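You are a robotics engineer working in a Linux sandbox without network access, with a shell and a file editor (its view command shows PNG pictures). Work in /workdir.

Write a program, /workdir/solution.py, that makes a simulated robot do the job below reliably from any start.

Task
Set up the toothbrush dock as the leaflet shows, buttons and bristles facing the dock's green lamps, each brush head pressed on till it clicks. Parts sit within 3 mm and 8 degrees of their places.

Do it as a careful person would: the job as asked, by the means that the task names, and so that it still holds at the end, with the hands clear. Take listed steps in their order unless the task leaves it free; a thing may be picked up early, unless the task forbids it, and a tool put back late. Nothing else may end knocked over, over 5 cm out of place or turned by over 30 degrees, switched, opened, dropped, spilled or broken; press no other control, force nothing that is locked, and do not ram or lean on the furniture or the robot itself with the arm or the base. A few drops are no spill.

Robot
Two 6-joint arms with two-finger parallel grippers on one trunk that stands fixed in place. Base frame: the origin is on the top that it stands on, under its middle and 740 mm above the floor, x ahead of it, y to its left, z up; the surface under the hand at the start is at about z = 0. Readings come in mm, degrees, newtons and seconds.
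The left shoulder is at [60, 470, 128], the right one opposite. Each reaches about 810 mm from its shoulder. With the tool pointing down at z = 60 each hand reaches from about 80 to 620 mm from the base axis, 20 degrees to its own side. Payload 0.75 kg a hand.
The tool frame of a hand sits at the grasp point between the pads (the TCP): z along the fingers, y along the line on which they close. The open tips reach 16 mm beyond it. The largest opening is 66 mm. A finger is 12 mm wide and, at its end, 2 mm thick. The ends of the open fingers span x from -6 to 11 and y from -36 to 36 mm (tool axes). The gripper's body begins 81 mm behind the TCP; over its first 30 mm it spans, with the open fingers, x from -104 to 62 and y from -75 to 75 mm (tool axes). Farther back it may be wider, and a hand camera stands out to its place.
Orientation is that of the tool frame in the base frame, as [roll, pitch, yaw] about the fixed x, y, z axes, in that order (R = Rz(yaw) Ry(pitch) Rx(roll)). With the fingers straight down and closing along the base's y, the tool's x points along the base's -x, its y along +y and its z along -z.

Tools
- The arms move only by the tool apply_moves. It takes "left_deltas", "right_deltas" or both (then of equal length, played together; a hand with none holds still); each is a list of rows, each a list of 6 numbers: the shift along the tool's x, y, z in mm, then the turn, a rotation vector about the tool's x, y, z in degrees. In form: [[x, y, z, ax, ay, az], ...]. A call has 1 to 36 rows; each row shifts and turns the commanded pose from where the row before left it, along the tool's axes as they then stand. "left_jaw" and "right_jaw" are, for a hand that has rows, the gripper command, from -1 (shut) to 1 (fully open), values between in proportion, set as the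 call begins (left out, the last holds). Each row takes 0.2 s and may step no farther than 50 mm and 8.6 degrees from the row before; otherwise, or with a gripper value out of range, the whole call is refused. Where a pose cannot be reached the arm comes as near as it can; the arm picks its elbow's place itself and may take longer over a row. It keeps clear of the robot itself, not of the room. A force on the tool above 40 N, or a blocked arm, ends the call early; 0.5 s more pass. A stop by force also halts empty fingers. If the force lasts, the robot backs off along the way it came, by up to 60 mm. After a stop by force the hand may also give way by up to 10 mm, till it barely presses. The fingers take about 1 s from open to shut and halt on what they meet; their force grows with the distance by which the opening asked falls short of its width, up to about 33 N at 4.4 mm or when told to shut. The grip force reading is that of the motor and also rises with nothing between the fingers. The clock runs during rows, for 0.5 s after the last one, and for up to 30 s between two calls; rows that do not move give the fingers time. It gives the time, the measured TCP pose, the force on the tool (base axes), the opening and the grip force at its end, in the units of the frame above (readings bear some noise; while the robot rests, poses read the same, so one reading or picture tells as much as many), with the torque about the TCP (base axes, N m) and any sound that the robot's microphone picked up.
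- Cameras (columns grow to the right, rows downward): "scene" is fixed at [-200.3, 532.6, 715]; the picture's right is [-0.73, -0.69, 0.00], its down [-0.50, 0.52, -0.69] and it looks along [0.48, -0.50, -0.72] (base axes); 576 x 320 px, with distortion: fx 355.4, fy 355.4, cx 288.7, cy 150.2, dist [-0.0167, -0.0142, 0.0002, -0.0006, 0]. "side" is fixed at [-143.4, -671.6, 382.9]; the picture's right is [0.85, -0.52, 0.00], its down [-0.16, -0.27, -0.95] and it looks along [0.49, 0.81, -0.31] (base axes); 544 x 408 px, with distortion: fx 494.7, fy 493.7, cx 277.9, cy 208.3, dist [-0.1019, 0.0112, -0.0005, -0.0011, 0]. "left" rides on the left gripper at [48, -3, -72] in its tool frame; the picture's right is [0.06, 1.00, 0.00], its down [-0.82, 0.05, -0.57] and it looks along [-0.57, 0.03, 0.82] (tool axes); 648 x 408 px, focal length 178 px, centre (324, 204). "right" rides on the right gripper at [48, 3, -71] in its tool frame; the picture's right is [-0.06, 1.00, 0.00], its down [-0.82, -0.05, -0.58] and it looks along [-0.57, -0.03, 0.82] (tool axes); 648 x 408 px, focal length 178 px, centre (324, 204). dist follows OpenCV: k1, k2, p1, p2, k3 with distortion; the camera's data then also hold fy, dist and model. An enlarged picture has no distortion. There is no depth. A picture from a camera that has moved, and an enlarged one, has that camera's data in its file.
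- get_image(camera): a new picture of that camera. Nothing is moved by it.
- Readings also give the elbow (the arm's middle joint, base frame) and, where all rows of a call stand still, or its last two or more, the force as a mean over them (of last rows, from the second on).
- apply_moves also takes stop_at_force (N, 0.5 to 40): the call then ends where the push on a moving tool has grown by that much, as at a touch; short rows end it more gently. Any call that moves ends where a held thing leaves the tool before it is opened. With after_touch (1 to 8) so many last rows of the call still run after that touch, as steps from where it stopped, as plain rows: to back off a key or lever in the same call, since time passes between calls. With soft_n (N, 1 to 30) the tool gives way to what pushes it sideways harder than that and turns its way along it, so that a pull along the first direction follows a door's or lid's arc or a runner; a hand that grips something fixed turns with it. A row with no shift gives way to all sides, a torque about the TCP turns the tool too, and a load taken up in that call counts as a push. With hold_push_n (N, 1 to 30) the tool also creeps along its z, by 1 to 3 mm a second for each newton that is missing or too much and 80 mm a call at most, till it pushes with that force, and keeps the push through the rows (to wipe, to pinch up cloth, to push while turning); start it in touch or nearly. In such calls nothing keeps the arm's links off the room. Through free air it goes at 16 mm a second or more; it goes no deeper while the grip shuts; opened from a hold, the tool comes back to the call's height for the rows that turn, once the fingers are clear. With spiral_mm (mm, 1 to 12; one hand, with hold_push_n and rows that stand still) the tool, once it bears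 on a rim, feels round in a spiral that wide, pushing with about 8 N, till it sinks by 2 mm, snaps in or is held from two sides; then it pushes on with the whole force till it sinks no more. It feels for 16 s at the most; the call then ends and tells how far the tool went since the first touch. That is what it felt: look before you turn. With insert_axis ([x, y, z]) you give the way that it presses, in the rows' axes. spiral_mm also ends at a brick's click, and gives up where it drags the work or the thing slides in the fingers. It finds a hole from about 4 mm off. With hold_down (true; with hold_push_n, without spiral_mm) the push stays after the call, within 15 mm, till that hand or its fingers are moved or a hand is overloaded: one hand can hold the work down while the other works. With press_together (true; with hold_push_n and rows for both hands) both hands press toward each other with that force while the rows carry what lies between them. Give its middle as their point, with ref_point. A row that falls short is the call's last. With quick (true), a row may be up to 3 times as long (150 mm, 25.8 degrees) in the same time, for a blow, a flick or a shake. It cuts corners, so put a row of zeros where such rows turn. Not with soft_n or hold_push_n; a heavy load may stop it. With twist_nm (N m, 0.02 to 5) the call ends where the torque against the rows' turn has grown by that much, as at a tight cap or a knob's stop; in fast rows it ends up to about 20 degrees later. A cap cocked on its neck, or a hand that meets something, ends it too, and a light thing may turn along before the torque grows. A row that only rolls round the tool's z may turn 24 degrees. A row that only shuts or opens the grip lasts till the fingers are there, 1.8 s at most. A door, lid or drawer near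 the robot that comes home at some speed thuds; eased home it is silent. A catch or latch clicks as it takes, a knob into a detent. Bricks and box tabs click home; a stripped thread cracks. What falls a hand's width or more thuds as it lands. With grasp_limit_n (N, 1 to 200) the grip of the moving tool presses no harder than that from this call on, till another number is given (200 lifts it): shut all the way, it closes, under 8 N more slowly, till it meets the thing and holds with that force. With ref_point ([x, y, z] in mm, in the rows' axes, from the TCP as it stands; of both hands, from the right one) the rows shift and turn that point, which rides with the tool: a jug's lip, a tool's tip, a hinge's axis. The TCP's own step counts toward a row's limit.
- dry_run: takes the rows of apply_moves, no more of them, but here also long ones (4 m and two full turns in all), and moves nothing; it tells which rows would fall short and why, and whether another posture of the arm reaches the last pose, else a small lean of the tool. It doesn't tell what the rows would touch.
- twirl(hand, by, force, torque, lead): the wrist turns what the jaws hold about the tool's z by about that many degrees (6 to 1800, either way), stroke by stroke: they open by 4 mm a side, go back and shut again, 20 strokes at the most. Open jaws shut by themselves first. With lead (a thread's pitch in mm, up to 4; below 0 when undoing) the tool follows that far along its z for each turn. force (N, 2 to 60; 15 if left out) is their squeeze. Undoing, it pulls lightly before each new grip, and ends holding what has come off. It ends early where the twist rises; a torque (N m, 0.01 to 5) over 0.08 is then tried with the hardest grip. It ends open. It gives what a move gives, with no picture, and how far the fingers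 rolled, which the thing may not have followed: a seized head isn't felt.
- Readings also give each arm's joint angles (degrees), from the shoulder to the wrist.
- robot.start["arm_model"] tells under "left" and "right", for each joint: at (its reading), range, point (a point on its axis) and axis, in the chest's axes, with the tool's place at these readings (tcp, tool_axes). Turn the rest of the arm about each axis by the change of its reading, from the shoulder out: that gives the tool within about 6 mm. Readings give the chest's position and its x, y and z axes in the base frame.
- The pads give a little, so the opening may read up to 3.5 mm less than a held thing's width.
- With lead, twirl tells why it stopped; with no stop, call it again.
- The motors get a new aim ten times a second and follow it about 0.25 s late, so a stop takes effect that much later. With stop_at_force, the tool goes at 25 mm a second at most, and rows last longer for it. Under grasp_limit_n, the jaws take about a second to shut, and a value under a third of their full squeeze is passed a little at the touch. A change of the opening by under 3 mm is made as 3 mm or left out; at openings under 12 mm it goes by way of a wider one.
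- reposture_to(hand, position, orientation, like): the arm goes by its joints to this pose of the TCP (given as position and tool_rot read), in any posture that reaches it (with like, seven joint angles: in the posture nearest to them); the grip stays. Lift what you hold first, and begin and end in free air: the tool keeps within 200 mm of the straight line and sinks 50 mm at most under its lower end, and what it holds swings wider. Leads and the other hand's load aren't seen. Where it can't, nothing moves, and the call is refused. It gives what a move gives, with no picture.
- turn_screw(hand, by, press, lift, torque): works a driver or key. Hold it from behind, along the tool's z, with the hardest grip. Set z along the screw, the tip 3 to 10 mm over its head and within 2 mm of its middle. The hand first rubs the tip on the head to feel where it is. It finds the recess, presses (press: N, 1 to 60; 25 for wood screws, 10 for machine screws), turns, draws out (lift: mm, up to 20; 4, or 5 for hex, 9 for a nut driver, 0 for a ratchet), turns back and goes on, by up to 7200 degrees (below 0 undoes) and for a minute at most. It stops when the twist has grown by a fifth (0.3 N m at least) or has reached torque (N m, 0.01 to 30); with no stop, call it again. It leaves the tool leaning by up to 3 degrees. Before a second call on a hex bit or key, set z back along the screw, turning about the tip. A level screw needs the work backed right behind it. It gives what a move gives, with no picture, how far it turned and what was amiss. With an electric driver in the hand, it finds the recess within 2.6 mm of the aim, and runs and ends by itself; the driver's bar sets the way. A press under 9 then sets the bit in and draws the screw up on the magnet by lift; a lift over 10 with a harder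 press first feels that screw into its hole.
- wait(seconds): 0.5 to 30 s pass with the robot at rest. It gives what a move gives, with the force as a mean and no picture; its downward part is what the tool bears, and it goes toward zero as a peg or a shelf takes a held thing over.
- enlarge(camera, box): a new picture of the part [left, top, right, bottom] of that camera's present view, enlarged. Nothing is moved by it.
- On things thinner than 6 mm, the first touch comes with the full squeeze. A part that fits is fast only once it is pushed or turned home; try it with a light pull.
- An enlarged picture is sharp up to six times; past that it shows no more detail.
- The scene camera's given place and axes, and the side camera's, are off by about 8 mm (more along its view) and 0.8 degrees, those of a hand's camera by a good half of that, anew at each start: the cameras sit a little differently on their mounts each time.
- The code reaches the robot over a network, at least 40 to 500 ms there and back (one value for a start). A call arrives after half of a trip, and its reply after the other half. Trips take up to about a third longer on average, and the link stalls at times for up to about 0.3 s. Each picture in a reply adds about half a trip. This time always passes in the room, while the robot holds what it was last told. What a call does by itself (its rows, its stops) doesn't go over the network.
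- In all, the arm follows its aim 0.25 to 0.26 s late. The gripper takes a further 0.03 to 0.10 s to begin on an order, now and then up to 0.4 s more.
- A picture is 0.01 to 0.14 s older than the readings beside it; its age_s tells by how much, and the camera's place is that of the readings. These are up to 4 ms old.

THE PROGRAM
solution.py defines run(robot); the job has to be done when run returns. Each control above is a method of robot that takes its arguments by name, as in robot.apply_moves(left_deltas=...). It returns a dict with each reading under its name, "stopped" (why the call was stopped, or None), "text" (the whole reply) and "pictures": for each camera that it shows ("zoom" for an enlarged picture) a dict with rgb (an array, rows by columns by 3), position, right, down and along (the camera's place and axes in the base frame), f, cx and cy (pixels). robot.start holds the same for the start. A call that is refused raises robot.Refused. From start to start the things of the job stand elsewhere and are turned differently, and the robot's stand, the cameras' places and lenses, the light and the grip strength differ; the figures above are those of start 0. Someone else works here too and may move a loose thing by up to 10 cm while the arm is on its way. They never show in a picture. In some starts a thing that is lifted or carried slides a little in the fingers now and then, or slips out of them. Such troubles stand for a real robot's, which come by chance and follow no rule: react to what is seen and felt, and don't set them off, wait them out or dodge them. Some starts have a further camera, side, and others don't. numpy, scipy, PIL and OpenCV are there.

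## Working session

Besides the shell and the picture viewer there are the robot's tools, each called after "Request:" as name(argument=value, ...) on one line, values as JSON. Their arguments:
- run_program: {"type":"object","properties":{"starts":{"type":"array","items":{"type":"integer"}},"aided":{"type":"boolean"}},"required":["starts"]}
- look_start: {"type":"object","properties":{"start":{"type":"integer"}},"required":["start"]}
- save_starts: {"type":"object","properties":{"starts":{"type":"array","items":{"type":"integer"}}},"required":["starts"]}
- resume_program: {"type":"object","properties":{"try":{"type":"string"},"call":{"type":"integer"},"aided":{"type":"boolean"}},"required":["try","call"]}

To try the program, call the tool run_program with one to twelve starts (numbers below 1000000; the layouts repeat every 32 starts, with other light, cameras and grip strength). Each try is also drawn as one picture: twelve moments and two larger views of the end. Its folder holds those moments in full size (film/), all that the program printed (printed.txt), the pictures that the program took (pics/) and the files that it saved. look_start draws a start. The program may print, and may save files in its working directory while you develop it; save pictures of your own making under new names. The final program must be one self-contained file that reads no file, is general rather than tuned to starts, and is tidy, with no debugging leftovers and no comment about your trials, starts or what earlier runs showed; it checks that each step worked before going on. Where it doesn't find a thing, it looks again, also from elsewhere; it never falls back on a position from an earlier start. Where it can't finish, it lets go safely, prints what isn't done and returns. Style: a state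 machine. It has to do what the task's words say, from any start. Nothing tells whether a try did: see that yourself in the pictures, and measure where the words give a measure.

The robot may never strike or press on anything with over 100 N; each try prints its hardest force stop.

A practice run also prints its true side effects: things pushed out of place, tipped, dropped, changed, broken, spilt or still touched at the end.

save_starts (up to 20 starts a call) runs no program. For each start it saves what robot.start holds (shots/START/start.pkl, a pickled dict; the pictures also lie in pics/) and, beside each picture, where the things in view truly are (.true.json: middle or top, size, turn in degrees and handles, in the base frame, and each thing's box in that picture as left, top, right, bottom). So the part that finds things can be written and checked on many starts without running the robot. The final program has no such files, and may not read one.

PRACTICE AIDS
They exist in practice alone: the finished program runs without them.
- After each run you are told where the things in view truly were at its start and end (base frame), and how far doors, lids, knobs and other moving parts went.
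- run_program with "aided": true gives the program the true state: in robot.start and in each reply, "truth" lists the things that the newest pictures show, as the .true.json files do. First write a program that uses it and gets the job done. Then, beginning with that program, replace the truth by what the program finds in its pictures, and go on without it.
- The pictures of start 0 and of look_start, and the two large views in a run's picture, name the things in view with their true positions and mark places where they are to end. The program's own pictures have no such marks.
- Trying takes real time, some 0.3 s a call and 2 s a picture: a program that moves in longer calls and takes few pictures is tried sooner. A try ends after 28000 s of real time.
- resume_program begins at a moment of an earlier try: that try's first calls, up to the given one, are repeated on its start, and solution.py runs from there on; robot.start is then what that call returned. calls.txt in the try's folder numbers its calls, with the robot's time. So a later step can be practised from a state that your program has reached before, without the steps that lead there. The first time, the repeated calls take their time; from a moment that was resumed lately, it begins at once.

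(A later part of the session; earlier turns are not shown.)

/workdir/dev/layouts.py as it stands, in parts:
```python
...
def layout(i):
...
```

```bash
cd /workdir/dev; cat m6_space.py
```

```text
from m5_arm import *  # BUILD-DROP
from scipy.sparse.csgraph import dijkstra  # BUILD-TOP
# ---------------------------------------------------------------- free space and ways through it

FINGER_LEVELS = (2.0, 10.0, 20.0, 32.0, 46.0, 62.0, 80.0)   # mm from the tips
TIP_BALLS = 12
HAND_BALLS = np.array([(x, y, -97, 17) for x in (-10, 10) for y in (-59, -35, -12, 12, 35, 59)] + [(-36, y, -98, 18) for y in (-14, 14)]
                      + [(52, 0, -81, 20), (-58, 0, -108, 23), (-78, 0, -123, 29), (-45, 0, -132, 20)]
                      + [(0, 0, -135, 34), (0, 0, -172, 36), (0, 0, -205, 40)], float)
JOINT_COST = np.array([1.0, 1.0, 0.8, 0.4, 0.4, 0.3])
FAR = 60.0


def hand_balls(opening):
    """Balls that fill the hand, in the tool's frame; those of the fingertips come first."""
    balls = []
    for up in FINGER_LEVELS:
        radius = min(0.9 + 0.175 * up, 12.5)
        for x in np.linspace(-1.4 - 0.36 * min(up, 66) + radius, 8.6 + 0.2 * min(up, 66) - radius, 3):
            balls += [(x, s * (opening / 2 + 0.1 * up + radius), 16 - up, radius) for s in (-1, 1)]
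    return np.vstack([balls, HAND_BALLS])


def link_points(arm, q):
    """Shoulder, elbow and wrist."""
    return carry(arm.base, chain(arm.side, arm.bent(q))[1][..., 1:4, :])


def arm_rods(arm):
    """Rods that fill an arm: foot, turret, upper arm, forearm and hand."""
    shoulder, elbow, wrist = link_points(arm, arm.goal)
    foot, hand = shoulder * (1, 1, 0), carry(arm.tool_at(arm.goal), (0, 0, -50))
    return [(foot, foot + 45 * UP, 112), (foot, shoulder, 65), (shoulder, elbow, 55), (elbow, wrist, 50), (wrist, hand, 95)]


def wall_behind(leaflet, T):
    """A box for the wall, which may begin right behind the leaflet."""
    return pose((carry(T, leaflet.shape.corners)[:, 0].max() + 500, 0, 0)), np.array([500, 2000, 2000])


class Space:
    """The room that one arm has among the things, the wall and the other arm."""

    def __init__(self, arm, other, placed, floor=0.0):
        self.arm, self.floor = arm, floor
        placed = [(piece, T @ offset) for thing, T in placed for piece, offset in thing.pieces]
        self.boxes = [(inv(T @ place), half) for thing, T in placed for place, half in thing.boxes]
        self.boxes += [(inv(place), half) for place, half in (wall_behind(thing, T) for thing, T in placed if thing.kind == "leaflet")]
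        self.rods = [(*carry(T, [a, b]), r) for thing, T in placed for a, b, r in thing.rods]
        self.rods += [(a, b, r + 20) for a, b, r in arm_rods(other)] if other else []
        self.own_base = arm_rods(arm)[:2]

    def gaps(self, q, opening, load=np.zeros((0, 4)), tips_may_touch=False):
        """For each set of joint angles, the gap to the table and to each obstacle."""
        balls = np.vstack([hand_balls(opening), load])
        shoulder, elbow, wrist = np.moveaxis(link_points(self.arm, q), -2, 0)
        links = [elbow + k * (wrist - elbow) for k in (0, 0.2, 0.4, 0.6, 0.8)] + [shoulder + k * (elbow - shoulder) for k in (0.5, 0.75)]
        points = np.concatenate([carry(self.arm.tool_at(q), balls[:, :3]), np.stack(links, 1)], 1)
        radii = np.concatenate([balls[:, 3], (52, 45, 40, 40, 40, 45, 48)])
        heights = (points[..., 2] - radii)[:, TIP_BALLS if tips_may_touch else 0:-2]
        gaps = [heights.min(1) - self.floor] + [self._to_rod(points[:, :-7], radii[:-7], *rod) for rod in self.own_base]
        return np.minimum(np.column_stack(gaps + self._to_obstacles(points, radii)), FAR)

    def room_for(self, points, radii):
        """The least gap between each set of balls and the obstacles."""
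        return np.min(self._to_obstacles(points, radii), 0)

    def _to_obstacles(self, points, radii):
        gaps = []
        low, high = points.min((0, 1)) - FAR - 50, points.max((0, 1)) + FAR + 50
        for back, half in self.boxes:
            local = np.abs(carry(back, points)) - half
            gaps.append((np.sqrt(np.square(np.maximum(local, 0)).sum(-1)) - radii).min(1))
        for a, b, r in self.rods:
            near = (np.minimum(a, b) - r < high).all() and (np.maximum(a, b) + r > low).all()
            gaps.append(self._to_rod(points, radii, a, b, r) if near else np.full(len(points), FAR))
        return gaps

    @staticmethod
    def _to_rod(points, radii, a, b, r):
        d = points - a
        along = d @ (b - a)
        share = np.clip(along / ((b - a) @ (b - a)), 0, 1)
        square = np.einsum("ijk,ijk->ij", d, d) - 2 * share * along + share ** 2 * ((b - a) @ (b - a))
        return (np.sqrt(np.maximum(square, 0)) - r - radii).min(1)

    def route(self, start, end, opening, load=np.zeros((0, 4))):
        """A list of joint angles that leads from start to end, as wide of everything as it can, or None."""
        nodes = np.vstack([start, end, self._by_ways(start, end)])
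        room = self.gaps(nodes, opening, load)
        for margin in (30.0, 18.0, 10.0):
            keep = room.min(1) >= margin
            keep[:2] = True
            path = self._search(nodes[keep], room[:2], margin, opening, load)
            if path is not None:
                return path
        return None

    def _by_ways(self, start, end):
        shares, rises, outwards = mesh((0, 0.2, 0.5, 0.8, 1), (25, 70, 130, 200), (-130, -60, 0, 70))
        tools = self.arm.tool_at(start + shares[:, None] * (end - start))
        radial = unit((tools[:, :3, 3] - SHOULDER[self.arm.side]) * (1, 1, 0))
        regular = self.arm.joints_for(shifted(tools, rises[:, None] * UP + outwards[:, None] * radial))
        dice = np.random.default_rng(0)
        mixed = start + dice.random((90, 6)) * (end - start) + dice.normal(size=(90, 6)) * (10, 14, 18, 6, 12, 20) - (0, 12, 8, 0, 0, 0)
        nodes = np.vstack([regular, mixed])
        nodes = nodes[joint_room(nodes) > 0.5]
        leans = self.arm.tool_at(np.vstack([start, end, nodes]))[:, 2, 2]
        return nodes[leans[2:] < max(leans[0], leans[1], -0.85) + 0.05]

    def _search(self, nodes, end_room, margin, opening, load):
        cost = np.linalg.norm((nodes[:, None] - nodes[None]) * JOINT_COST, axis=2) + 6.0
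        checked = set()
        for _ in range(70):
            total, before = dijkstra(cost, indices=0, return_predecessors=True)
            if not np.isfinite(total[1]):
                return None
            order = [1]
            while order[0] != 0:
                order.insert(0, before[order[0]])
            for a, b in zip(order, order[1:]):
                if (a, b) not in checked:
                    sweep = np.abs(nodes[b] - nodes[a]) @ (8, 8, 7, 4, 5, 2)
                    shares = np.linspace(0, 1, 3 + int(sweep / 22))
                    needed = margin
                    for node, gone in ((a, shares), (b, 1 - shares)):
                        if node < 2:
                            needed = np.minimum(needed, end_room[node] - 2.5 + 0.06 * sweep * gone[:, None])
                    if (self.gaps(nodes[a] + shares[:, None] * (nodes[b] - nodes[a]), opening, load) < needed).any():
                        cost[a, b] = cost[b, a] = 0
                        break
                    checked.add((a, b))
            else:
                return list(nodes[order[1:]])
        return None


def posture_cost(q):
    """Dislike of joint limits and of a stretched arm; infinite out of reach."""
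    room = joint_room(q)
    cost = 3 * ramp(room, 7, 0) ** 2 + 3 * ramp(q[..., 2], 45, 14) ** 2
    return np.where(room > 0.6, cost, np.inf)


# ---------------------------------------------------------------- grasps

PAD = np.array([3.6, 0.0, 12.0])   # middle of the pads' ends, in the tool's frame
LENS = np.array([48.0, 0.0, -72.0])
TILTS = (0, -10, 10, -20, 20, -28, 28, -35, 35, -41, 41, -47, 47, -52)


class Grasps:
    """Ways to hold a thing: tool poses in its frame, the widths held, the openings to come with, and their drawbacks."""

    def __init__(self, R, points, width, opening, cost):
        self.tools = pose(points - R @ PAD, R)
        self.width, self.opening, self.cost = (np.broadcast_to(v, len(R)).astype(float) for v in (width, opening, cost))

    def __add__(self, other):
        for name in ("tools", "width", "opening", "cost"):
            setattr(self, name, np.concatenate([getattr(self, name), getattr(other, name)]))
        return self


def pads_above(clear, tilt):
    """Height of the pads when the lowest corner of the fingertips is just clear of a level."""
    return clear + (16 - PAD[2]) * np.cos(np.radians(tilt)) + 5 * np.abs(np.sin(np.radians(tilt)))


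def grasps_of(thing, T):
    """All grasps worth trying on a thing that lies or stands like this."""
    if thing.kind == "tray":
        return tray_grasps()
    if lies(T):
        return lying_grasps(thing, T)
    heading, tilt = mesh(np.arange(-180, 180, 10), TILTS)
    R, off_front = tool_down(heading, tilt), np.abs(wrap(heading + 90))
    if thing.kind == "ring":
        pads = np.outer(pads_above(1.8, tilt), UP)
        return Grasps(R, pads, 23.0, 40.0, 0.0) + Grasps(R, pads, 23.0, 28.0, 12.0)
    if thing.kind == "head":
        pads = np.outer(pads_above(14.0, tilt), UP)
        along_bristles = np.abs(unit(pads + R @ (LENS - PAD) - CUP_MIDDLE)[:, 1])   # seen that way, the head doesn't show its turn
        return Grasps(R, pads, 15.0, 36.0, 0.6 * along_bristles + 14 * ramp(along_bristles, 0.55, 0.9))
    over_button = np.abs(off_front - 90) < 49   # there the fingers have to stay above the panel
    cost = 40.0 * over_button + 3.0 * (off_front > 90) + np.abs(np.sin(np.radians(off_front)))
    return Grasps(R, np.outer(pads_above(106.0 + 9 * over_button, tilt), UP), 26.5 - 0.7 * over_button, 44.0, cost)


def lying_grasps(thing, T):
    """Grasps from above on a round part that has fallen over: slanting ones to stand it up, steep ones to move it."""
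    turn, tilt, roll = mesh((0, 180), (37, 42, 47, 52, 60, 70, 80, 90, 100, 115, 130), (0, -11, 11, -22, 22))
    height, width = {"handle": (np.where(tilt < 65, 120.0, 75.0), 26.5), "head": (0 * tilt + 20.0, 14.5), "ring": (pads_above(1.8, tilt), 23.0)}[thing.kind]
    R = tool_down(np.degrees(np.arctan2(-T[2, 1], -T[2, 0])) + turn + roll, np.where(turn == 0, tilt, -tilt))
    opening = width + np.where(roll == 0, 18.0, 10.0)
    depth = np.minimum(0.06 * width, width / 2 - 4.5 - opening / 2 * np.abs(np.sin(np.radians(roll))))   # of the pads, past the axis
    return Grasps(R, np.outer(height, UP) + depth[:, None] * R[:, :, 2] * (1, 1, 0), width, opening, (roll / 7) ** 2)


def laid_flat(thing, down):
    """The pose in which a round thing lies on the table, its middle over the origin, on the side that a direction in its frame points to."""
    R = spin(0, -90.0) @ spin(2, np.degrees(np.arctan2(down[0], down[1])))
    return pose(thing.size[0] / 2 * UP - R @ thing.middle, R)


def tray_grasps():
    x, heading, tilt = mesh((0, -20, 20, -45, 45, -70, 70), (0, 180), TILTS)
    grasps = Grasps(tool_down(heading, tilt), np.column_stack([x, 0 * x, pads_above(3.5, tilt)]), 56.0, FULL_OPENING, (x / 22) ** 2)
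    x, y, heading, skew, tilt = mesh((0, -30, 30, -52, 52, -70, 70), (-26.8, 26.8), (0, 180), (0, -18, 18), TILTS)
    grasps += Grasps(tool_down(heading + skew, tilt), np.column_stack([x, y, pads_above(6.0, tilt)]), 2.5, 22.0, 25 + (x / 22) ** 2 + 3 * np.abs(skew))
    x, heading, tilt = mesh((-84.8, 84.8), (-90, 90), TILTS)
    return grasps + Grasps(tool_down(heading, tilt), np.column_stack([x, 0 * x, pads_above(4.5, tilt)]), 2.5, 20.0, 45.0)


# ---------------------------------------------------------------- choosing arm, grasp and, where needed, a place to put a part down on the way

RISE_OVER = {"tray": 60.0, "handle": 88.0, "ring": 60.0, "head": 88.0}   # lift that clears a part, or takes it clear of its seat
RELAY_COST = 9.0


def likenesses_of(thing):
    """The turns about its axis that leave a thing as it was."""
    return pose(R=spin(2, np.arange(0.0, 360.0, {"ring": 10, "tray": 180}.get(thing.kind, 360))))


def lean_cost(tools):
    return (np.degrees(np.arccos(np.clip(-tools[..., 2, 2], -1, 1))) / 15) ** 2


def reach_cost(arm, tools, rise):
    return posture_cost(arm.joints_for(tools)) + 0.3 * posture_cost(arm.joints_for(shifted(tools, rise * UP))) + lean_cost(tools)


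def hand_cost(space, tools, openings, rise):
    """Cost of having the open hand at each of these poses; infinite where it doesn't fit or reach."""
    cost = reach_cost(space.arm, tools, rise)
    for opening in np.unique(openings):
        rows = np.flatnonzero((openings == opening) & np.isfinite(cost))
        if len(rows):
            gaps = space.gaps(space.arm.joints_for(tools[rows]), opening, tips_may_touch=True)
            cost[rows] += np.where(gaps.min(1) < 1.5, np.inf, (6 * ramp(gaps, 18, 0) ** 3).sum(1))
    return cost


class Plan:
    """One move of a part by one arm: to its seat, or else to a spot on the table."""

    def __init__(self, cost, arm, grasps, k, spot=None):
        self.cost, self.arm, self.spot = cost, arm, spot
        self.tool, self.width, self.opening = grasps.tools[k], grasps.width[k], grasps.opening[k]


class Planner:
    def __init__(self, arms, others, part, seat):
        self.arms, self.others, self.part, self.seat = arms, others, part, seat
        self.rise = RISE_OVER[part.kind]

    def space(self, arm, T):
        return Space(arm, None, self.others + [(self.part, T)])

    def costs_at(self, arm, T, grasps, rows=slice(None)):
        return hand_cost(self.space(arm, T), T @ grasps.tools[rows], grasps.opening[rows], self.rise)

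    def seat_costs(self, arm, grasps):
        """For each grasp, the cost at the seat, with the part turned in the best of the ways that look alike."""
        if self.seat is None:
            return grasps.cost
        cost = self.costs_at(arm, self.seat, grasps) + grasps.cost
        keys = [list(zip(map(np.ndarray.tobytes, (turn @ grasps.tools).round(3) + 0.0), grasps.opening)) for turn in likenesses_of(self.part)]
        known = dict(zip(keys[0], cost))
        return np.min([[known.get(key, np.inf) for key in twins] for twins in keys], 0)

    def best(self, barred=(), aside=False):
        """The cheapest plan, or None, to the seat or else just aside; barred lists (arm, tool pose in the part's frame) that did not work."""
        grasps, picks, plans = grasps_of(self.part, self.part.T), {}, []
        for arm in self.arms:
            picks[arm] = self.costs_at(arm, self.part.T, grasps) + 0.3 * grasps.cost
            for tool in [tool for who, tool in barred if who is arm]:
                picks[arm] += 20.0 * (np.abs(grasps.tools - tool)[:, :3, :3].max((1, 2)) < 0.3)
            if np.isfinite(picks[arm]).any():
                total = picks[arm] + (np.inf if aside else self.seat_costs(arm, grasps))
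                plans.append(Plan(total.min(), arm, grasps, total.argmin()))
        least = min(cost.min() for cost in picks.values())
        if plans and min(plan.cost for plan in plans) > least + RELAY_COST:
            standing = grasps_of(self.part, EYE)
            seats = {arm: self.seat_costs(arm, standing) + 0.3 * standing.cost for arm in self.arms}
            plans += self.relays(grasps, picks, EYE, standing, seats)
            if lies(self.part.T) and self.part.kind != "ring":
                then = min(cost.min() for cost in seats.values()) + RELAY_COST + lean_cost(grasps.tools)
                plans += self.relays(grasps, picks, laid_flat(self.part, -self.part.T[2, :3]), grasps, dict.fromkeys(self.arms, then))
        return min((plan for plan in plans if np.isfinite(plan.cost)), key=lambda plan: plan.cost, default=None)

    def free_spots(self, rest):
        """Poses on the table where the part, in this way of resting, is clear of everything, and how crowded they are."""
        x, y, yaw = mesh(np.arange(100, 470, 35), np.arange(-385, 390, 35), np.arange(0, 360, 360 if self.part.kind == "ring" else 30))
        spots = pose(np.column_stack([x, y, 0 * x]), spin(2, yaw)) @ rest
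        room = Space(self.arms[0], None, self.others).room_for(carry(spots, self.part.balls[:, :3]), self.part.balls[:, 3])
        return spots[room > 18], 3 * ramp(room[room > 18], FAR, 18) ** 2

    def spot_for(self, arm, opening):
        """The best spot for the part as the arm now holds it, upright if that can be done, or None."""
        spot = self._spot_for(arm, opening, EYE)
        if spot is None and self.part.kind != "tray":
            spot = self._spot_for(arm, opening, laid_flat(self.part, arm.in_hand[2, :3]))
        return spot

    def _spot_for(self, arm, opening, rest):
        spots, crowding = self.free_spots(rest)
        tools = spots @ inv(arm.in_hand)
        hope = reach_cost(arm, tools, self.rise) + crowding + np.linalg.norm(spots[:, :3, 3] - self.part.T[:3, 3], axis=1) / 100
        rows = np.argsort(hope)[:25]
        cost = [hope[k] + hand_cost(self.space(arm, spots[k]), tools[k, None], np.array([opening]), self.rise)[0] for k in rows]
        return spots[rows[np.argmin(cost)]] if np.isfinite(cost).any() else None

    def relays(self, grasps, picks, rest, later, later_costs):
        """Plans that put the part down on the way, given each arm's costs of taking it now and of going on with the later grasps."""
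        spots, crowding = self.free_spots(rest)
        legs = [[self._leg(arm, held, costs[arm], spots) for arm in self.arms] for held, costs in ((grasps, picks), (later, later_costs))]
        hope = crowding + sum(np.min([leg[-1] for leg in pair], 0) for pair in legs)
        plans, tried = [], []
        for s in np.argsort(hope):
            if not np.isfinite(hope[s]) or len(tried) > 40 or any(plan.cost < hope[s] + RELAY_COST + 1.5 for plan in plans):
                break
            if sum(np.array_equal(spots[s, :3, 3], place) for place in tried) >= 3:
                continue
            tried.append(spots[s, :3, 3])
            first, second = ([(cost + self.costs_at(arm, spots[s], held, rows), arm, rows) for arm, held, rows, cost, _ in pair if len(rows)] for pair in legs)
            total, arm, rows = min(first, key=lambda leg: leg[0].min())
            plans.append(Plan(total.min() + min(leg[0].min() for leg in second) + crowding[s] + RELAY_COST, arm, grasps, rows[total.argmin()], spots[s]))
        return plans

    def _leg(self, arm, grasps, cost, spots):
        """The most promising grasps for one leg of a relay, and the least that the leg may cost at each spot."""
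        rows = np.argsort(cost)[:min(48, np.isfinite(cost).sum())]
        rows = rows[::1 + len(rows) // 25]
        hope = (reach_cost(arm, spots[:, None] @ grasps.tools[rows], self.rise) + cost[rows]).min(1) if len(rows) else np.full(len(spots), np.inf)
        return arm, grasps, rows, cost[rows], hope
```

```bash
cd /workdir/dev; cat layouts.py | head -30; python3 -c "
from layouts import *
for i in (3,17):
    L=layout(i); print(i,L)
" | cut -c1-1500; cat t15.py; sed -n 1,187p m1_kin.py | grep -n "Q_LOW\|Q_HIGH\|SHOULDER\|def fk" -A1 | head -50
```

```text
import json,glob,pickle,numpy as np
def layout(i):
    th={}
    for f in glob.glob(f'/workdir/shots/{i}/pics/*.true.json'):
        for t in json.load(open(f))['things']:
            th[(t['name'],tuple(t['centre']))]=t
    out={'heads':[]}
    for (n,c),t in sorted(th.items()):
        n=n.replace('toothbrush ','').replace(' name ring','').replace(' handle','').replace('drip ','')
        v=np.array([c[0],c[1],t['yaw']])
        if n=='brush head': out['heads'].append(v)
        else: out[n]=v
    return out
if __name__=='__main__':
    SL=np.array([60,470]);SR=np.array([60,-470])
    def d(p): return f"{np.hypot(*(p[:2]-SL)):.0f}/{np.hypot(*(p[:2]-SR)):.0f}"
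    for i in range(32):
        L=layout(i); D=L['dock']; a=np.radians(D[2]); ax=np.array([np.cos(a),np.sin(a)])
        posts=[D[:2]+ax*k*56 for k in (-1,0,1)]
        print(i,'posts',*[d(p) for p in posts],'| tray',d(L['tray']),'| hnd',d(L['pink']),d(L['black']),'| ring',*[d(L[k]) for k in ('yellow','green','orange')],'| head',*[d(h) for h in L['heads'][::2]])
3 {'heads': [array([ 193., -246.,  -90.]), array([ 193., -191.,  -90.]), array([ 193., -136.,  -90.])], 'black': array([ 254.,  400., -133.]), 'tray': array([  11.,  271., -168.]), 'green': array([-80.,  76., 158.]), 'handle block': array([ 231.,  339., -111.]), 'orange': array([   1., -159.,  128.]), 'peg board': array([ 195., -191.,  -90.]), 'pink': array([208., 278., -97.]), 'teal': array([ 231.,  339., -103.]), 'dock': array([181.,  71.,  14.]), 'yellow': array([-144.,  -42.,   60.])}
17 {'heads': [array([ 242., -243.,  -97.]), array([ 249., -188.,  -97.]), array([ 255., -134.,  -97.])], 'black': array([225., 390., -77.]), 'tray': array([-102.,  254., -151.]), 'green': array([  69., -271.,  -16.]), 'handle block': array([262., 337., -55.]), 'leaflet': array([472.,  92., -91.]), 'orange': array([ 185.,  -43., -167.]), 'peg board': array([ 250., -188.,  -97.]), 'pink': array([299., 283., -41.]), 'teal': array([262., 337., -47.]), 'dock': array([ 110.,  126., -178.]), 'yellow': array([ -37., -207.,  -47.])}
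import sys,time,pickle
from m6_space import *
from layouts import layout
np.set_printoptions(precision=0,suppress=True,linewidth=200)
class R: pass
def world(i):
    L=layout(i); r=R(); r.start=pickle.load(open(f'../shots/{i}/start.pkl','rb')); arms=[Arm(r,s) for s in('left','right')]
    def up(v,z=0): return upright(v[0],v[1],z,v[2])
    dock=make_dock(); dock.T=up(L['dock']); tray=make_tray(); tray.T=up(L['tray'])
    block,board=make_holders(); block.T=up(L['handle block'])
    hs=L['heads']; board.T=up(L['peg board']) if 'peg board' in L else up(np.r_[np.mean(hs,0)])
    leaf=make_leaflet(); leaf.T=up(L.get('leaflet',(600,50,-90)))
    H=[make_handle(c) for c,_ in BRUSHES]; G=[make_ring(c) for _,c in BRUSHES]; B=[make_head(k) for k in range(3)]
    for t in H: t.T=up(L[COLOUR_NAMES[t.stuff]],5)
    for t in G: t.T=up(L[COLOUR_NAMES[t.stuff]])
    for t,s in zip(B,board.slots): t.T=board.T@s
    return arms,dock,tray,H,G,B,[dock,tray,block,board,leaf,make_pole()]+H+G+B
if __name__=='__main__':
  for i in map(int,sys.argv[1:]):
    arms,dock,tray,H,G,B,things=world(i); out=[]; t0=time.time()
    jobs=[(tray,dock.T@pose((0,POST_Y,DOCK_TOP)))]
    for P,z in((H,0),(G,SHOULDER_TOP),(B,COLLAR_TOP)):
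        jobs+=[(P[k],dock.T@pose(((k-1)*POST_PITCH,POST_Y,DOCK_TOP+TRAY_FLOOR+z))) for k in(1,0,2)]
    for part,seat in jobs:
        txt=''
        for leg in range(3):
            others=[(t,t.T) for t in things if t is not part]
            p=Planner(arms,others,part,seat).best()
            if p is None: txt+='NONE'; break
            tool=part.T@p.tool; lean=180-lean_of(tool); txt+=f"{p.arm.side[0]}{lean:.0f}({p.cost:.0f})"
            if p.spot is None: break
            part.T=p.spot; txt+='>'
        part.T=seat; out.append(txt)
    print(i,*out,f'{time.time()-t0:.0f}s',flush=True)
126:SHOULDER = {"left": np.array([60.0, 470.0, 128.0]), "right": np.array([60.0, -470.0, 128.0])}
127-UPPER_ARM, ELBOW_OFFSET, FOREARM, HAND = 300.0, 59.55, 300.0, 199.7
128:Q_LOW = np.array([-76.0, -70.0, 14.0, -120.0, 14.0, -172.0])
129:Q_HIGH = np.array([76.0, 68.0, 160.0, 120.0, 124.0, 172.0])
130-
--
135:    R, p = np.broadcast_to(np.eye(3), q.shape[:-1] + (3, 3)), np.broadcast_to(SHOULDER[side], q.shape[:-1] + (3,))
136-    points, axes = [], []
--
146:def fk(side, q):
147-    return chain(side, q)[0]
--
158:    w = T[..., :3, 3] - HAND * T[..., :3, 2] - SHOULDER[side]
159-    upper = np.hypot(UPPER_ARM, ELBOW_OFFSET)
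--
174:    return np.minimum(np.minimum(q - Q_LOW, Q_HIGH - q).min(-1), (out - 100) / 8)
175-
```

```bash
cd /workdir/dev; mkdir -p bak10; cp m*.py dev_trace.py build.py head.txt bak10/; python3 build.py final; cp ../solution.py final_v2.py; python3 /tmp/unused.py; grep -n "trace\|DEV\|open(" ../solution.py; awk 'length>160' ../solution.py | wc -l; head -40 ../solution.py
```

```text
2481 lines
['__add__']
[]
0
"""Sets up the toothbrush dock: drip tray, handles, name rings, brush heads."""
from contextlib import suppress
from enum import Enum
from itertools import permutations
import cv2
import numpy as np
from scipy.ndimage import gaussian_filter1d
from scipy.sparse.csgraph import dijkstra
from scipy.spatial import ConvexHull
from scipy.spatial.transform import Rotation

# ---------------------------------------------------------------- poses

EYE = np.eye(4)
UP = np.array([0.0, 0.0, 1.0])


def unit(v):
    v = np.asarray(v, float)
    return v / np.maximum(np.linalg.norm(v, axis=-1, keepdims=True), 1e-12)


def wrap(angle):
    return (angle + 180.0) % 360.0 - 180.0


def ramp(x, lo, hi):
    return np.clip((x - lo) / (hi - lo), 0, 1)


def rot(vec):
    """Rotation matrix of a rotation vector in degrees."""
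    return cv2.Rodrigues(np.radians(np.asarray(vec, float)))[0]


def spin(axis, angle):
    """Rotation matrices about the x, y or z axis (0, 1, 2) for any array of angles in degrees."""
    angle = np.radians(angle)
    i, j = (axis + 1) % 3, (axis + 2) % 3
    R = np.zeros(np.shape(angle) + (3, 3))
```

Request:
run_program(starts=[1010,1011,1012,1013,1014,1015,1016,1017,1018,1019])

```text
start 1010: the program ran to its end; ended at 799 s after 537 calls; force stops 0; side effects: none; picture: runs/049_start1010/film.png
truly, at the start (base frame, mm): toothbrush dock middle [222.0, 119.0, 21.0], turned -89.0 degrees; drip tray middle [15.0, 205.0, 8.0], turned -32.0 degrees; pink toothbrush handle middle [366.0, 209.0, 93.0], turned -70.0 degrees; yellow name ring middle [60.0, -53.0, 5.0], turned 87.0 degrees; black toothbrush handle middle [353.0, 339.0, 93.0], turned -106.0 degrees; green name ring middle [275.0, -120.0, 5.0], turned 55.0 degrees; teal toothbrush handle middle [360.0, 274.0, 93.0], turned -76.0 degrees; orange name ring middle [340.0, 103.0, 5.0], turned 132.0 degrees; brush head middle [171.0, -134.0, 50.0], turned -82.0 degrees; brush head middle [178.0, -188.0, 50.0], turned -82.0 degrees; brush head middle [186.0, -243.0, 50.0], turned -82.0 degrees; leaflet middle [537.0, 17.0, 133.0], turned -91.0 degrees; peg board middle [180.0, -188.0, 14.0], turned -82.0 degrees; handle block middle [360.0, 274.0, 12.0], turned -84.0 degrees
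truly, at the end (base frame, mm): toothbrush dock middle [222.0, 119.0, 21.0], turned -89.0 degrees; drip tray middle [228.0, 119.0, 32.0], turned 91.0 degrees; pink toothbrush handle middle [226.0, 179.0, 116.0], turned -89.0 degrees; yellow name ring middle [226.0, 179.0, 173.0], turned 6.0 degrees; black toothbrush handle middle [227.0, 120.0, 116.0], turned -89.0 degrees; green name ring middle [227.0, 120.0, 173.0], turned 177.0 degrees; teal toothbrush handle middle [229.0, 60.0, 116.0], turned -89.0 degrees; orange name ring middle [229.0, 60.0, 173.0], turned 113.0 degrees; brush head middle [224.0, 179.0, 215.0], turned -89.0 degrees; brush head middle [227.0, 60.0, 215.0], turned -89.0 degrees; brush head middle [225.0, 120.0, 215.0], turned -89.0 degrees; handle block middle [358.0, 276.0, 12.0], turned -84.0 degrees; peg board middle [178.0, -188.0, 14.0], turned -82.0 degrees
The dock is set up.

start 1011: the program ran to its end; ended at 839 s after 558 calls; force stops 0; side effects: none; picture: runs/049_start1011/film.png
truly, at the start (base frame, mm): toothbrush dock middle [227.0, 47.0, 21.0], turned 29.0 degrees; drip tray middle [200.0, 257.0, 8.0], turned 102.0 degrees; pink toothbrush handle middle [464.0, 85.0, 93.0], turned -76.0 degrees; yellow name ring middle [453.0, -149.0, 5.0], turned 100.0 degrees; black toothbrush handle middle [464.0, 215.0, 93.0], turned -112.0 degrees; green name ring middle [299.0, -277.0, 5.0], turned -163.0 degrees; teal toothbrush handle middle [464.0, 150.0, 93.0], turned -82.0 degrees; orange name ring middle [413.0, 6.0, 5.0], turned -112.0 degrees; brush head middle [509.0, -215.0, 50.0], turned -96.0 degrees; brush head middle [503.0, -269.0, 50.0], turned -96.0 degrees; brush head middle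 [497.0, -324.0, 50.0], turned -96.0 degrees; peg board middle [505.0, -269.0, 14.0], turned -96.0 degrees; leaflet middle [676.0, -20.0, 133.0], turned -89.0 degrees; handle block middle [464.0, 150.0, 12.0], turned -90.0 degrees
truly, at the end (base frame, mm): toothbrush dock middle [227.0, 47.0, 21.0], turned 29.0 degrees; drip tray middle [224.0, 52.0, 32.0], turned 29.0 degrees; pink toothbrush handle middle [172.0, 22.0, 116.0], turned 29.0 degrees; yellow name ring middle [172.0, 22.0, 173.0], turned 50.0 degrees; black toothbrush handle middle [225.0, 52.0, 116.0], turned 30.0 degrees; green name ring middle [224.0, 52.0, 173.0], turned 164.0 degrees; teal toothbrush handle middle [277.0, 80.0, 116.0], turned 29.0 degrees; orange name ring middle [277.0, 81.0, 173.0], turned -135.0 degrees; brush head middle [278.0, 79.0, 215.0], turned 28.0 degrees; brush head middle [226.0, 50.0, 215.0], turned 29.0 degrees; brush head middle [173.0, 20.0, 215.0], turned 31.0 degrees; peg board middle [502.0, -272.0, 14.0], turned -96.0 degrees
The dock is set up.

start 1012: the program ran to its end; ended at 834 s after 515 calls; force stops 0; side effects: none; picture: runs/049_start1012/film.png
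truly, at the start (base frame, mm): toothbrush dock middle [365.0, 177.0, 21.0], turned -21.0 degrees; drip tray middle [222.0, 404.0, 8.0], turned -132.0 degrees; pink toothbrush handle middle [382.0, 355.0, 93.0], turned -96.0 degrees; yellow name ring middle [143.0, 9.0, 5.0], turned -139.0 degrees; black toothbrush handle middle [426.0, 477.0, 93.0], turned -132.0 degrees; green name ring middle [365.0, 27.0, 5.0], turned -90.0 degrees; teal toothbrush handle middle [404.0, 416.0, 93.0], turned -102.0 degrees; orange name ring middle [276.0, 30.0, 5.0], turned 11.0 degrees; brush head middle [474.0, -47.0, 50.0], turned -95.0 degrees; brush head middle [469.0, -102.0, 50.0], turned -95.0 degrees; brush head middle [464.0, -157.0, 50.0], turned -95.0 degrees; handle block middle [404.0, 416.0, 12.0], turned -110.0 degrees; leaflet middle [670.0, 158.0, 133.0], turned -88.0 degrees
truly, at the end (base frame, mm): toothbrush dock middle [365.0, 177.0, 21.0], turned -21.0 degrees; drip tray middle [368.0, 181.0, 32.0], turned 159.0 degrees; pink toothbrush handle middle [311.0, 204.0, 116.0], turned -21.0 degrees; yellow name ring middle [311.0, 204.0, 173.0], turned -160.0 degrees; black toothbrush handle middle [367.0, 182.0, 116.0], turned -20.0 degrees; green name ring middle [367.0, 182.0, 173.0], turned -82.0 degrees; teal toothbrush handle middle [423.0, 161.0, 116.0], turned -21.0 degrees; orange name ring middle [423.0, 160.0, 173.0], turned 30.0 degrees; brush head middle [311.0, 202.0, 215.0], turned -20.0 degrees; brush head middle [422.0, 159.0, 215.0], turned -20.0 degrees; brush head middle [367.0, 180.0, 215.0], turned -21.0 degrees; handle block middle [402.0, 416.0, 12.0], turned -110.0 degrees
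The dock is set up.

start 1013: the program ran to its end; ended at 804 s after 511 calls; force stops 0; side effects: none; picture: runs/049_start1013/film.png
truly, at the start (base frame, mm): toothbrush dock middle [292.0, 87.0, 21.0], turned -179.0 degrees; drip tray middle [73.0, 240.0, 8.0], turned -28.0 degrees; pink toothbrush handle middle [284.0, 279.0, 93.0], turned -110.0 degrees; yellow name ring middle [107.0, 8.0, 5.0], turned -6.0 degrees; black toothbrush handle middle [357.0, 387.0, 93.0], turned -146.0 degrees; green name ring middle [135.0, 70.0, 5.0], turned -31.0 degrees; teal toothbrush handle middle [321.0, 333.0, 93.0], turned -116.0 degrees; orange name ring middle [170.0, -95.0, 5.0], turned -150.0 degrees; brush head middle [334.0, -47.0, 50.0], turned -85.0 degrees; brush head middle [339.0, -101.0, 50.0], turned -85.0 degrees; brush head middle [343.0, -156.0, 50.0], turned -85.0 degrees; peg board middle [341.0, -101.0, 14.0], turned -85.0 degrees; handle block middle [321.0, 333.0, 12.0], turned -124.0 degrees; leaflet middle [514.0, 100.0, 133.0], turned -90.0 degrees
truly, at the end (base frame, mm): toothbrush dock middle [292.0, 87.0, 21.0], turned -179.0 degrees; drip tray middle [293.0, 82.0, 32.0], turned 2.0 degrees; pink toothbrush handle middle [352.0, 84.0, 116.0], turned -179.0 degrees; yellow name ring middle [352.0, 84.0, 173.0], turned 16.0 degrees; black toothbrush handle middle [292.0, 83.0, 116.0], turned -177.0 degrees; green name ring middle [292.0, 82.0, 173.0], turned 21.0 degrees; teal toothbrush handle middle [232.0, 81.0, 116.0], turned -178.0 degrees; orange name ring middle [232.0, 82.0, 173.0], turned -149.0 degrees; brush head middle [352.0, 86.0, 215.0], turned -179.0 degrees; brush head middle [232.0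, 83.0, 215.0], turned -176.0 degrees; brush head middle [292.0, 85.0, 215.0], turned -179.0 degrees; handle block middle [319.0, 334.0, 12.0], turned -124.0 degrees
The dock is set up.

start 1014: the program ran to its end; ended at 795 s after 480 calls; force stops 0; side effects: none; picture: runs/049_start1014/film.png
truly, at the start (base frame, mm): toothbrush dock middle [125.0, 156.0, 21.0], turned -179.0 degrees; drip tray middle [276.0, 420.0, 8.0], turned -123.0 degrees; pink toothbrush handle middle [422.0, 147.0, 93.0], turned -63.0 degrees; yellow name ring middle [442.0, -100.0, 5.0], turned 170.0 degrees; black toothbrush handle middle [392.0, 273.0, 93.0], turned -99.0 degrees; green name ring middle [130.0, -5.0, 5.0], turned -154.0 degrees; teal toothbrush handle middle [407.0, 210.0, 93.0], turned -69.0 degrees; orange name ring middle [440.0, 11.0, 5.0], turned 99.0 degrees; brush head middle [298.0, -93.0, 50.0], turned -113.0 degrees; brush head middle [277.0, -144.0, 50.0], turned -113.0 degrees; brush head middle [255.0, -194.0, 50.0], turned -113.0 degrees; peg board middle [278.0, -144.0, 14.0], turned -113.0 degrees; handle block middle [407.0, 210.0, 12.0], turned -77.0 degrees; leaflet middle [607.0, 88.0, 133.0], turned -96.0 degrees
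truly, at the end (base frame, mm): toothbrush dock middle [125.0, 156.0, 21.0], turned -179.0 degrees; drip tray middle [126.0, 150.0, 32.0], turned 1.0 degrees; pink toothbrush handle middle [185.0, 153.0, 116.0], turned -180.0 degrees; yellow name ring middle [185.0, 153.0, 173.0], turned 20.0 degrees; black toothbrush handle middle [126.0, 151.0, 116.0], turned -177.0 degrees; green name ring middle [125.0, 151.0, 173.0], turned 178.0 degrees; teal toothbrush handle middle [65.0, 149.0, 116.0], turned -178.0 degrees; orange name ring middle [66.0, 149.0, 173.0], turned 3.0 degrees; brush head middle [65.0, 151.0, 215.0], turned -178.0 degrees; brush head middle [185.0, 155.0, 215.0], turned -178.0 degrees; brush head middle [126.0, 153.0, 215.0], turned -179.0 degrees; handle block middle [404.0, 213.0, 12.0], turned -77.0 degrees; peg board middle [275.0, -142.0, 14.0], turned -112.0 degrees
The dock is set up.

start 1015: the program ran to its end; ended at 936 s after 595 calls; force stops 0; side effects: none; picture: runs/049_start1015/film.png
truly, at the start (base frame, mm): toothbrush dock middle [236.0, 2.0, 21.0], turned -58.0 degrees; drip tray middle [161.0, 226.0, 8.0], turned 96.0 degrees; pink toothbrush handle middle [444.0, -16.0, 93.0], turned -67.0 degrees; yellow name ring middle [58.0, -275.0, 5.0], turned -76.0 degrees; black toothbrush handle middle [424.0, 112.0, 93.0], turned -103.0 degrees; green name ring middle [292.0, -180.0, 5.0], turned -33.0 degrees; teal toothbrush handle middle [434.0, 48.0, 93.0], turned -73.0 degrees; orange name ring middle [458.0, -156.0, 5.0], turned 45.0 degrees; brush head middle [510.0, -254.0, 50.0], turned -103.0 degrees; brush head middle [498.0, -307.0, 50.0], turned -103.0 degrees; brush head middle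 [486.0, -361.0, 50.0], turned -103.0 degrees; handle block middle [434.0, 48.0, 12.0], turned -81.0 degrees; leaflet middle [621.0, 18.0, 133.0], turned -81.0 degrees; peg board middle [500.0, -308.0, 14.0], turned -103.0 degrees
truly, at the end (base frame, mm): toothbrush dock middle [236.0, 1.0, 21.0], turned -58.0 degrees; drip tray middle [241.0, 4.0, 32.0], turned 122.0 degrees; pink toothbrush handle middle [209.0, 55.0, 116.0], turned -59.0 degrees; yellow name ring middle [209.0, 55.0, 173.0], turned -135.0 degrees; black toothbrush handle middle [241.0, 4.0, 116.0], turned -57.0 degrees; green name ring middle [241.0, 4.0, 173.0], turned -128.0 degrees; teal toothbrush handle middle [272.0, -47.0, 116.0], turned -58.0 degrees; orange name ring middle [272.0, -46.0, 173.0], turned 67.0 degrees; brush head middle [207.0, 54.0, 215.0], turned -58.0 degrees; brush head middle [239.0, 3.0, 215.0], turned -56.0 degrees; brush head middle [271.0, -48.0, 215.0], turned -59.0 degrees; peg board middle [490.0, -311.0, 14.0], turned -103.0 degrees
The dock is set up.

start 1016: the program ran to its end; ended at 811 s after 542 calls; force stops 0; side effects: none; picture: runs/049_start1016/film.png
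truly, at the start (base frame, mm): toothbrush dock middle [299.0, 146.0, 21.0], turned -125.0 degrees; drip tray middle [245.0, 376.0, 8.0], turned -44.0 degrees; pink toothbrush handle middle [475.0, 303.0, 93.0], turned -62.0 degrees; yellow name ring middle [389.0, -64.0, 5.0], turned 141.0 degrees; black toothbrush handle middle [444.0, 429.0, 93.0], turned -98.0 degrees; green name ring middle [187.0, -256.0, 5.0], turned -73.0 degrees; teal toothbrush handle middle [459.0, 366.0, 93.0], turned -68.0 degrees; orange name ring middle [498.0, -271.0, 5.0], turned -154.0 degrees; brush head middle [279.0, -112.0, 50.0], turned -69.0 degrees; brush head middle [299.0, -163.0, 50.0], turned -69.0 degrees; brush head middle [319.0, -214.0, 50.0], turned -69.0 degrees; peg board middle [301.0, -162.0, 14.0], turned -69.0 degrees; handle block middle [459.0, 366.0, 12.0], turned -76.0 degrees; leaflet middle [655.0, 156.0, 133.0], turned -83.0 degrees
truly, at the end (base frame, mm): toothbrush dock middle [299.0, 146.0, 21.0], turned -125.0 degrees; drip tray middle [303.0, 142.0, 32.0], turned -125.0 degrees; pink toothbrush handle middle [337.0, 192.0, 116.0], turned -126.0 degrees; yellow name ring middle [337.0, 192.0, 173.0], turned 28.0 degrees; black toothbrush handle middle [303.0, 143.0, 116.0], turned -125.0 degrees; green name ring middle [303.0, 143.0, 173.0], turned -56.0 degrees; teal toothbrush handle middle [268.0, 94.0, 116.0], turned -125.0 degrees; orange name ring middle [269.0, 95.0, 173.0], turned 161.0 degrees; brush head middle [267.0, 95.0, 215.0], turned -125.0 degrees; brush head middle [301.0, 144.0, 215.0], turned -125.0 degrees; brush head middle [336.0, 194.0, 215.0], turned -125.0 degrees; handle block middle [458.0, 366.0, 12.0], turned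 -76.0 degrees; peg board middle [300.0, -158.0, 14.0], turned -69.0 degrees
The dock is set up.

start 1017: the program ran to its end; ended at 1066 s after 569 calls; force stops 0; side effects: none; picture: runs/049_start1017/film.png
truly, at the start (base frame, mm): toothbrush dock middle [166.0, 84.0, 21.0], turned 75.0 degrees; drip tray middle [-10.0, 246.0, 8.0], turned 109.0 degrees; pink toothbrush handle middle [340.0, 302.0, 93.0], turned -46.0 degrees; yellow name ring middle [71.0, -90.0, 5.0], turned -170.0 degrees; black toothbrush handle middle [276.0, 415.0, 93.0], turned -82.0 degrees; green name ring middle [409.0, -209.0, 5.0], turned -96.0 degrees; teal toothbrush handle middle [308.0, 358.0, 93.0], turned -52.0 degrees; orange name ring middle [295.0, -23.0, 5.0], turned 167.0 degrees; brush head middle [154.0, -102.0, 50.0], turned -72.0 degrees; brush head middle [171.0, -154.0, 50.0], turned -72.0 degrees; brush head middle [188.0, -207.0, 50.0], turned -72.0 degrees; handle block middle [308.0, 358.0, 12.0], turned -60.0 degrees; leaflet middle [550.0, 158.0, 133.0], turned -90.0 degrees; peg board middle [173.0, -154.0, 14.0], turned -72.0 degrees
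truly, at the end (base frame, mm): toothbrush dock middle [166.0, 84.0, 21.0], turned 75.0 degrees; drip tray middle [162.0, 84.0, 32.0], turned 75.0 degrees; pink toothbrush handle middle [146.0, 27.0, 116.0], turned 75.0 degrees; yellow name ring middle [146.0, 27.0, 173.0], turned 177.0 degrees; black toothbrush handle middle [162.0, 85.0, 116.0], turned 74.0 degrees; green name ring middle [161.0, 85.0, 173.0], turned -71.0 degrees; teal toothbrush handle middle [178.0, 143.0, 116.0], turned 75.0 degrees; orange name ring middle [178.0, 142.0, 173.0], turned -130.0 degrees; brush head middle [180.0, 142.0, 215.0], turned 74.0 degrees; brush head middle [148.0, 26.0, 215.0], turned 73.0 degrees; brush head middle [164.0, 84.0, 215.0], turned 74.0 degrees; handle block middle [306.0, 359.0, 12.0], turned -60.0 degrees; peg board middle [172.0, -157.0, 14.0], turned -72.0 degrees
The dock is set up.

start 1018: the program ran to its end; ended at 834 s after 507 calls; force stops 0; side effects: none; picture: runs/049_start1018/film.png
truly, at the start (base frame, mm): toothbrush dock middle [344.0, 154.0, 21.0], turned 138.0 degrees; drip tray middle [241.0, 369.0, 8.0], turned 120.0 degrees; pink toothbrush handle middle [454.0, 354.0, 93.0], turned -75.0 degrees; yellow name ring middle [136.0, -57.0, 5.0], turned -154.0 degrees; black toothbrush handle middle [451.0, 484.0, 93.0], turned -111.0 degrees; green name ring middle [197.0, -13.0, 5.0], turned -162.0 degrees; teal toothbrush handle middle [452.0, 419.0, 93.0], turned -81.0 degrees; orange name ring middle [170.0, 147.0, 5.0], turned -146.0 degrees; brush head middle [358.0, -77.0, 50.0], turned -128.0 degrees; brush head middle [325.0, -121.0, 50.0], turned -128.0 degrees; brush head middle [291.0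, -164.0, 50.0], turned -128.0 degrees; handle block middle [452.0, 419.0, 12.0], turned -89.0 degrees; peg board middle [326.0, -122.0, 14.0], turned -128.0 degrees
truly, at the end (base frame, mm): toothbrush dock middle [344.0, 154.0, 21.0], turned 138.0 degrees; drip tray middle [341.0, 151.0, 32.0], turned 138.0 degrees; pink toothbrush handle middle [385.0, 110.0, 116.0], turned 138.0 degrees; yellow name ring middle [385.0, 110.0, 173.0], turned -134.0 degrees; black toothbrush handle middle [340.0, 151.0, 116.0], turned 139.0 degrees; green name ring middle [340.0, 151.0, 173.0], turned 146.0 degrees; teal toothbrush handle middle [296.0, 191.0, 116.0], turned 139.0 degrees; orange name ring middle [296.0, 190.0, 173.0], turned -138.0 degrees; brush head middle [297.0, 192.0, 215.0], turned 138.0 degrees; brush head middle [342.0, 152.0, 215.0], turned 137.0 degrees; brush head middle [386.0, 112.0, 215.0], turned 137.0 degrees; handle block middle [451.0, 419.0, 12.0], turned -89.0 degrees
The dock is set up.

start 1019: the program ran to its end; ended at 799 s after 524 calls; force stops 0; side effects: none; picture: runs/049_start1019/film.png
truly, at the start (base frame, mm): toothbrush dock middle [237.0, 59.0, 21.0], turned -173.0 degrees; drip tray middle [154.0, 220.0, 8.0], turned -155.0 degrees; pink toothbrush handle middle [363.0, 348.0, 93.0], turned -79.0 degrees; yellow name ring middle [-28.0, -248.0, 5.0], turned 176.0 degrees; black toothbrush handle middle [371.0, 478.0, 93.0], turned -115.0 degrees; green name ring middle [217.0, -250.0, 5.0], turned 50.0 degrees; teal toothbrush handle middle [367.0, 413.0, 93.0], turned -85.0 degrees; orange name ring middle [263.0, -273.0, 5.0], turned 102.0 degrees; brush head middle [315.0, -76.0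, 50.0], turned -96.0 degrees; brush head middle [309.0, -130.0, 50.0], turned -96.0 degrees; brush head middle [303.0, -185.0, 50.0], turned -96.0 degrees; handle block middle [367.0, 413.0, 12.0], turned -93.0 degrees; peg board middle [311.0, -130.0, 14.0], turned -96.0 degrees
truly, at the end (base frame, mm): toothbrush dock middle [237.0, 59.0, 21.0], turned -173.0 degrees; drip tray middle [239.0, 53.0, 32.0], turned -173.0 degrees; pink toothbrush handle middle [298.0, 61.0, 116.0], turned -172.0 degrees; yellow name ring middle [298.0, 61.0, 173.0], turned 133.0 degrees; black toothbrush handle middle [238.0, 54.0, 116.0], turned -172.0 degrees; green name ring middle [238.0, 54.0, 173.0], turned -20.0 degrees; teal toothbrush handle middle [179.0, 46.0, 116.0], turned -172.0 degrees; orange name ring middle [179.0, 47.0, 173.0], turned 128.0 degrees; brush head middle [178.0, 48.0, 215.0], turned -171.0 degrees; brush head middle [298.0, 63.0, 215.0], turned -171.0 degrees; brush head middle [238.0, 55.0, 215.0], turned -170.0 degrees; handle block middle [367.0, 413.0, 12.0], turned -93.0 degrees; peg board middle [312.0, -130.0, 14.0], turned -95.0 degrees
The dock is set up.
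```

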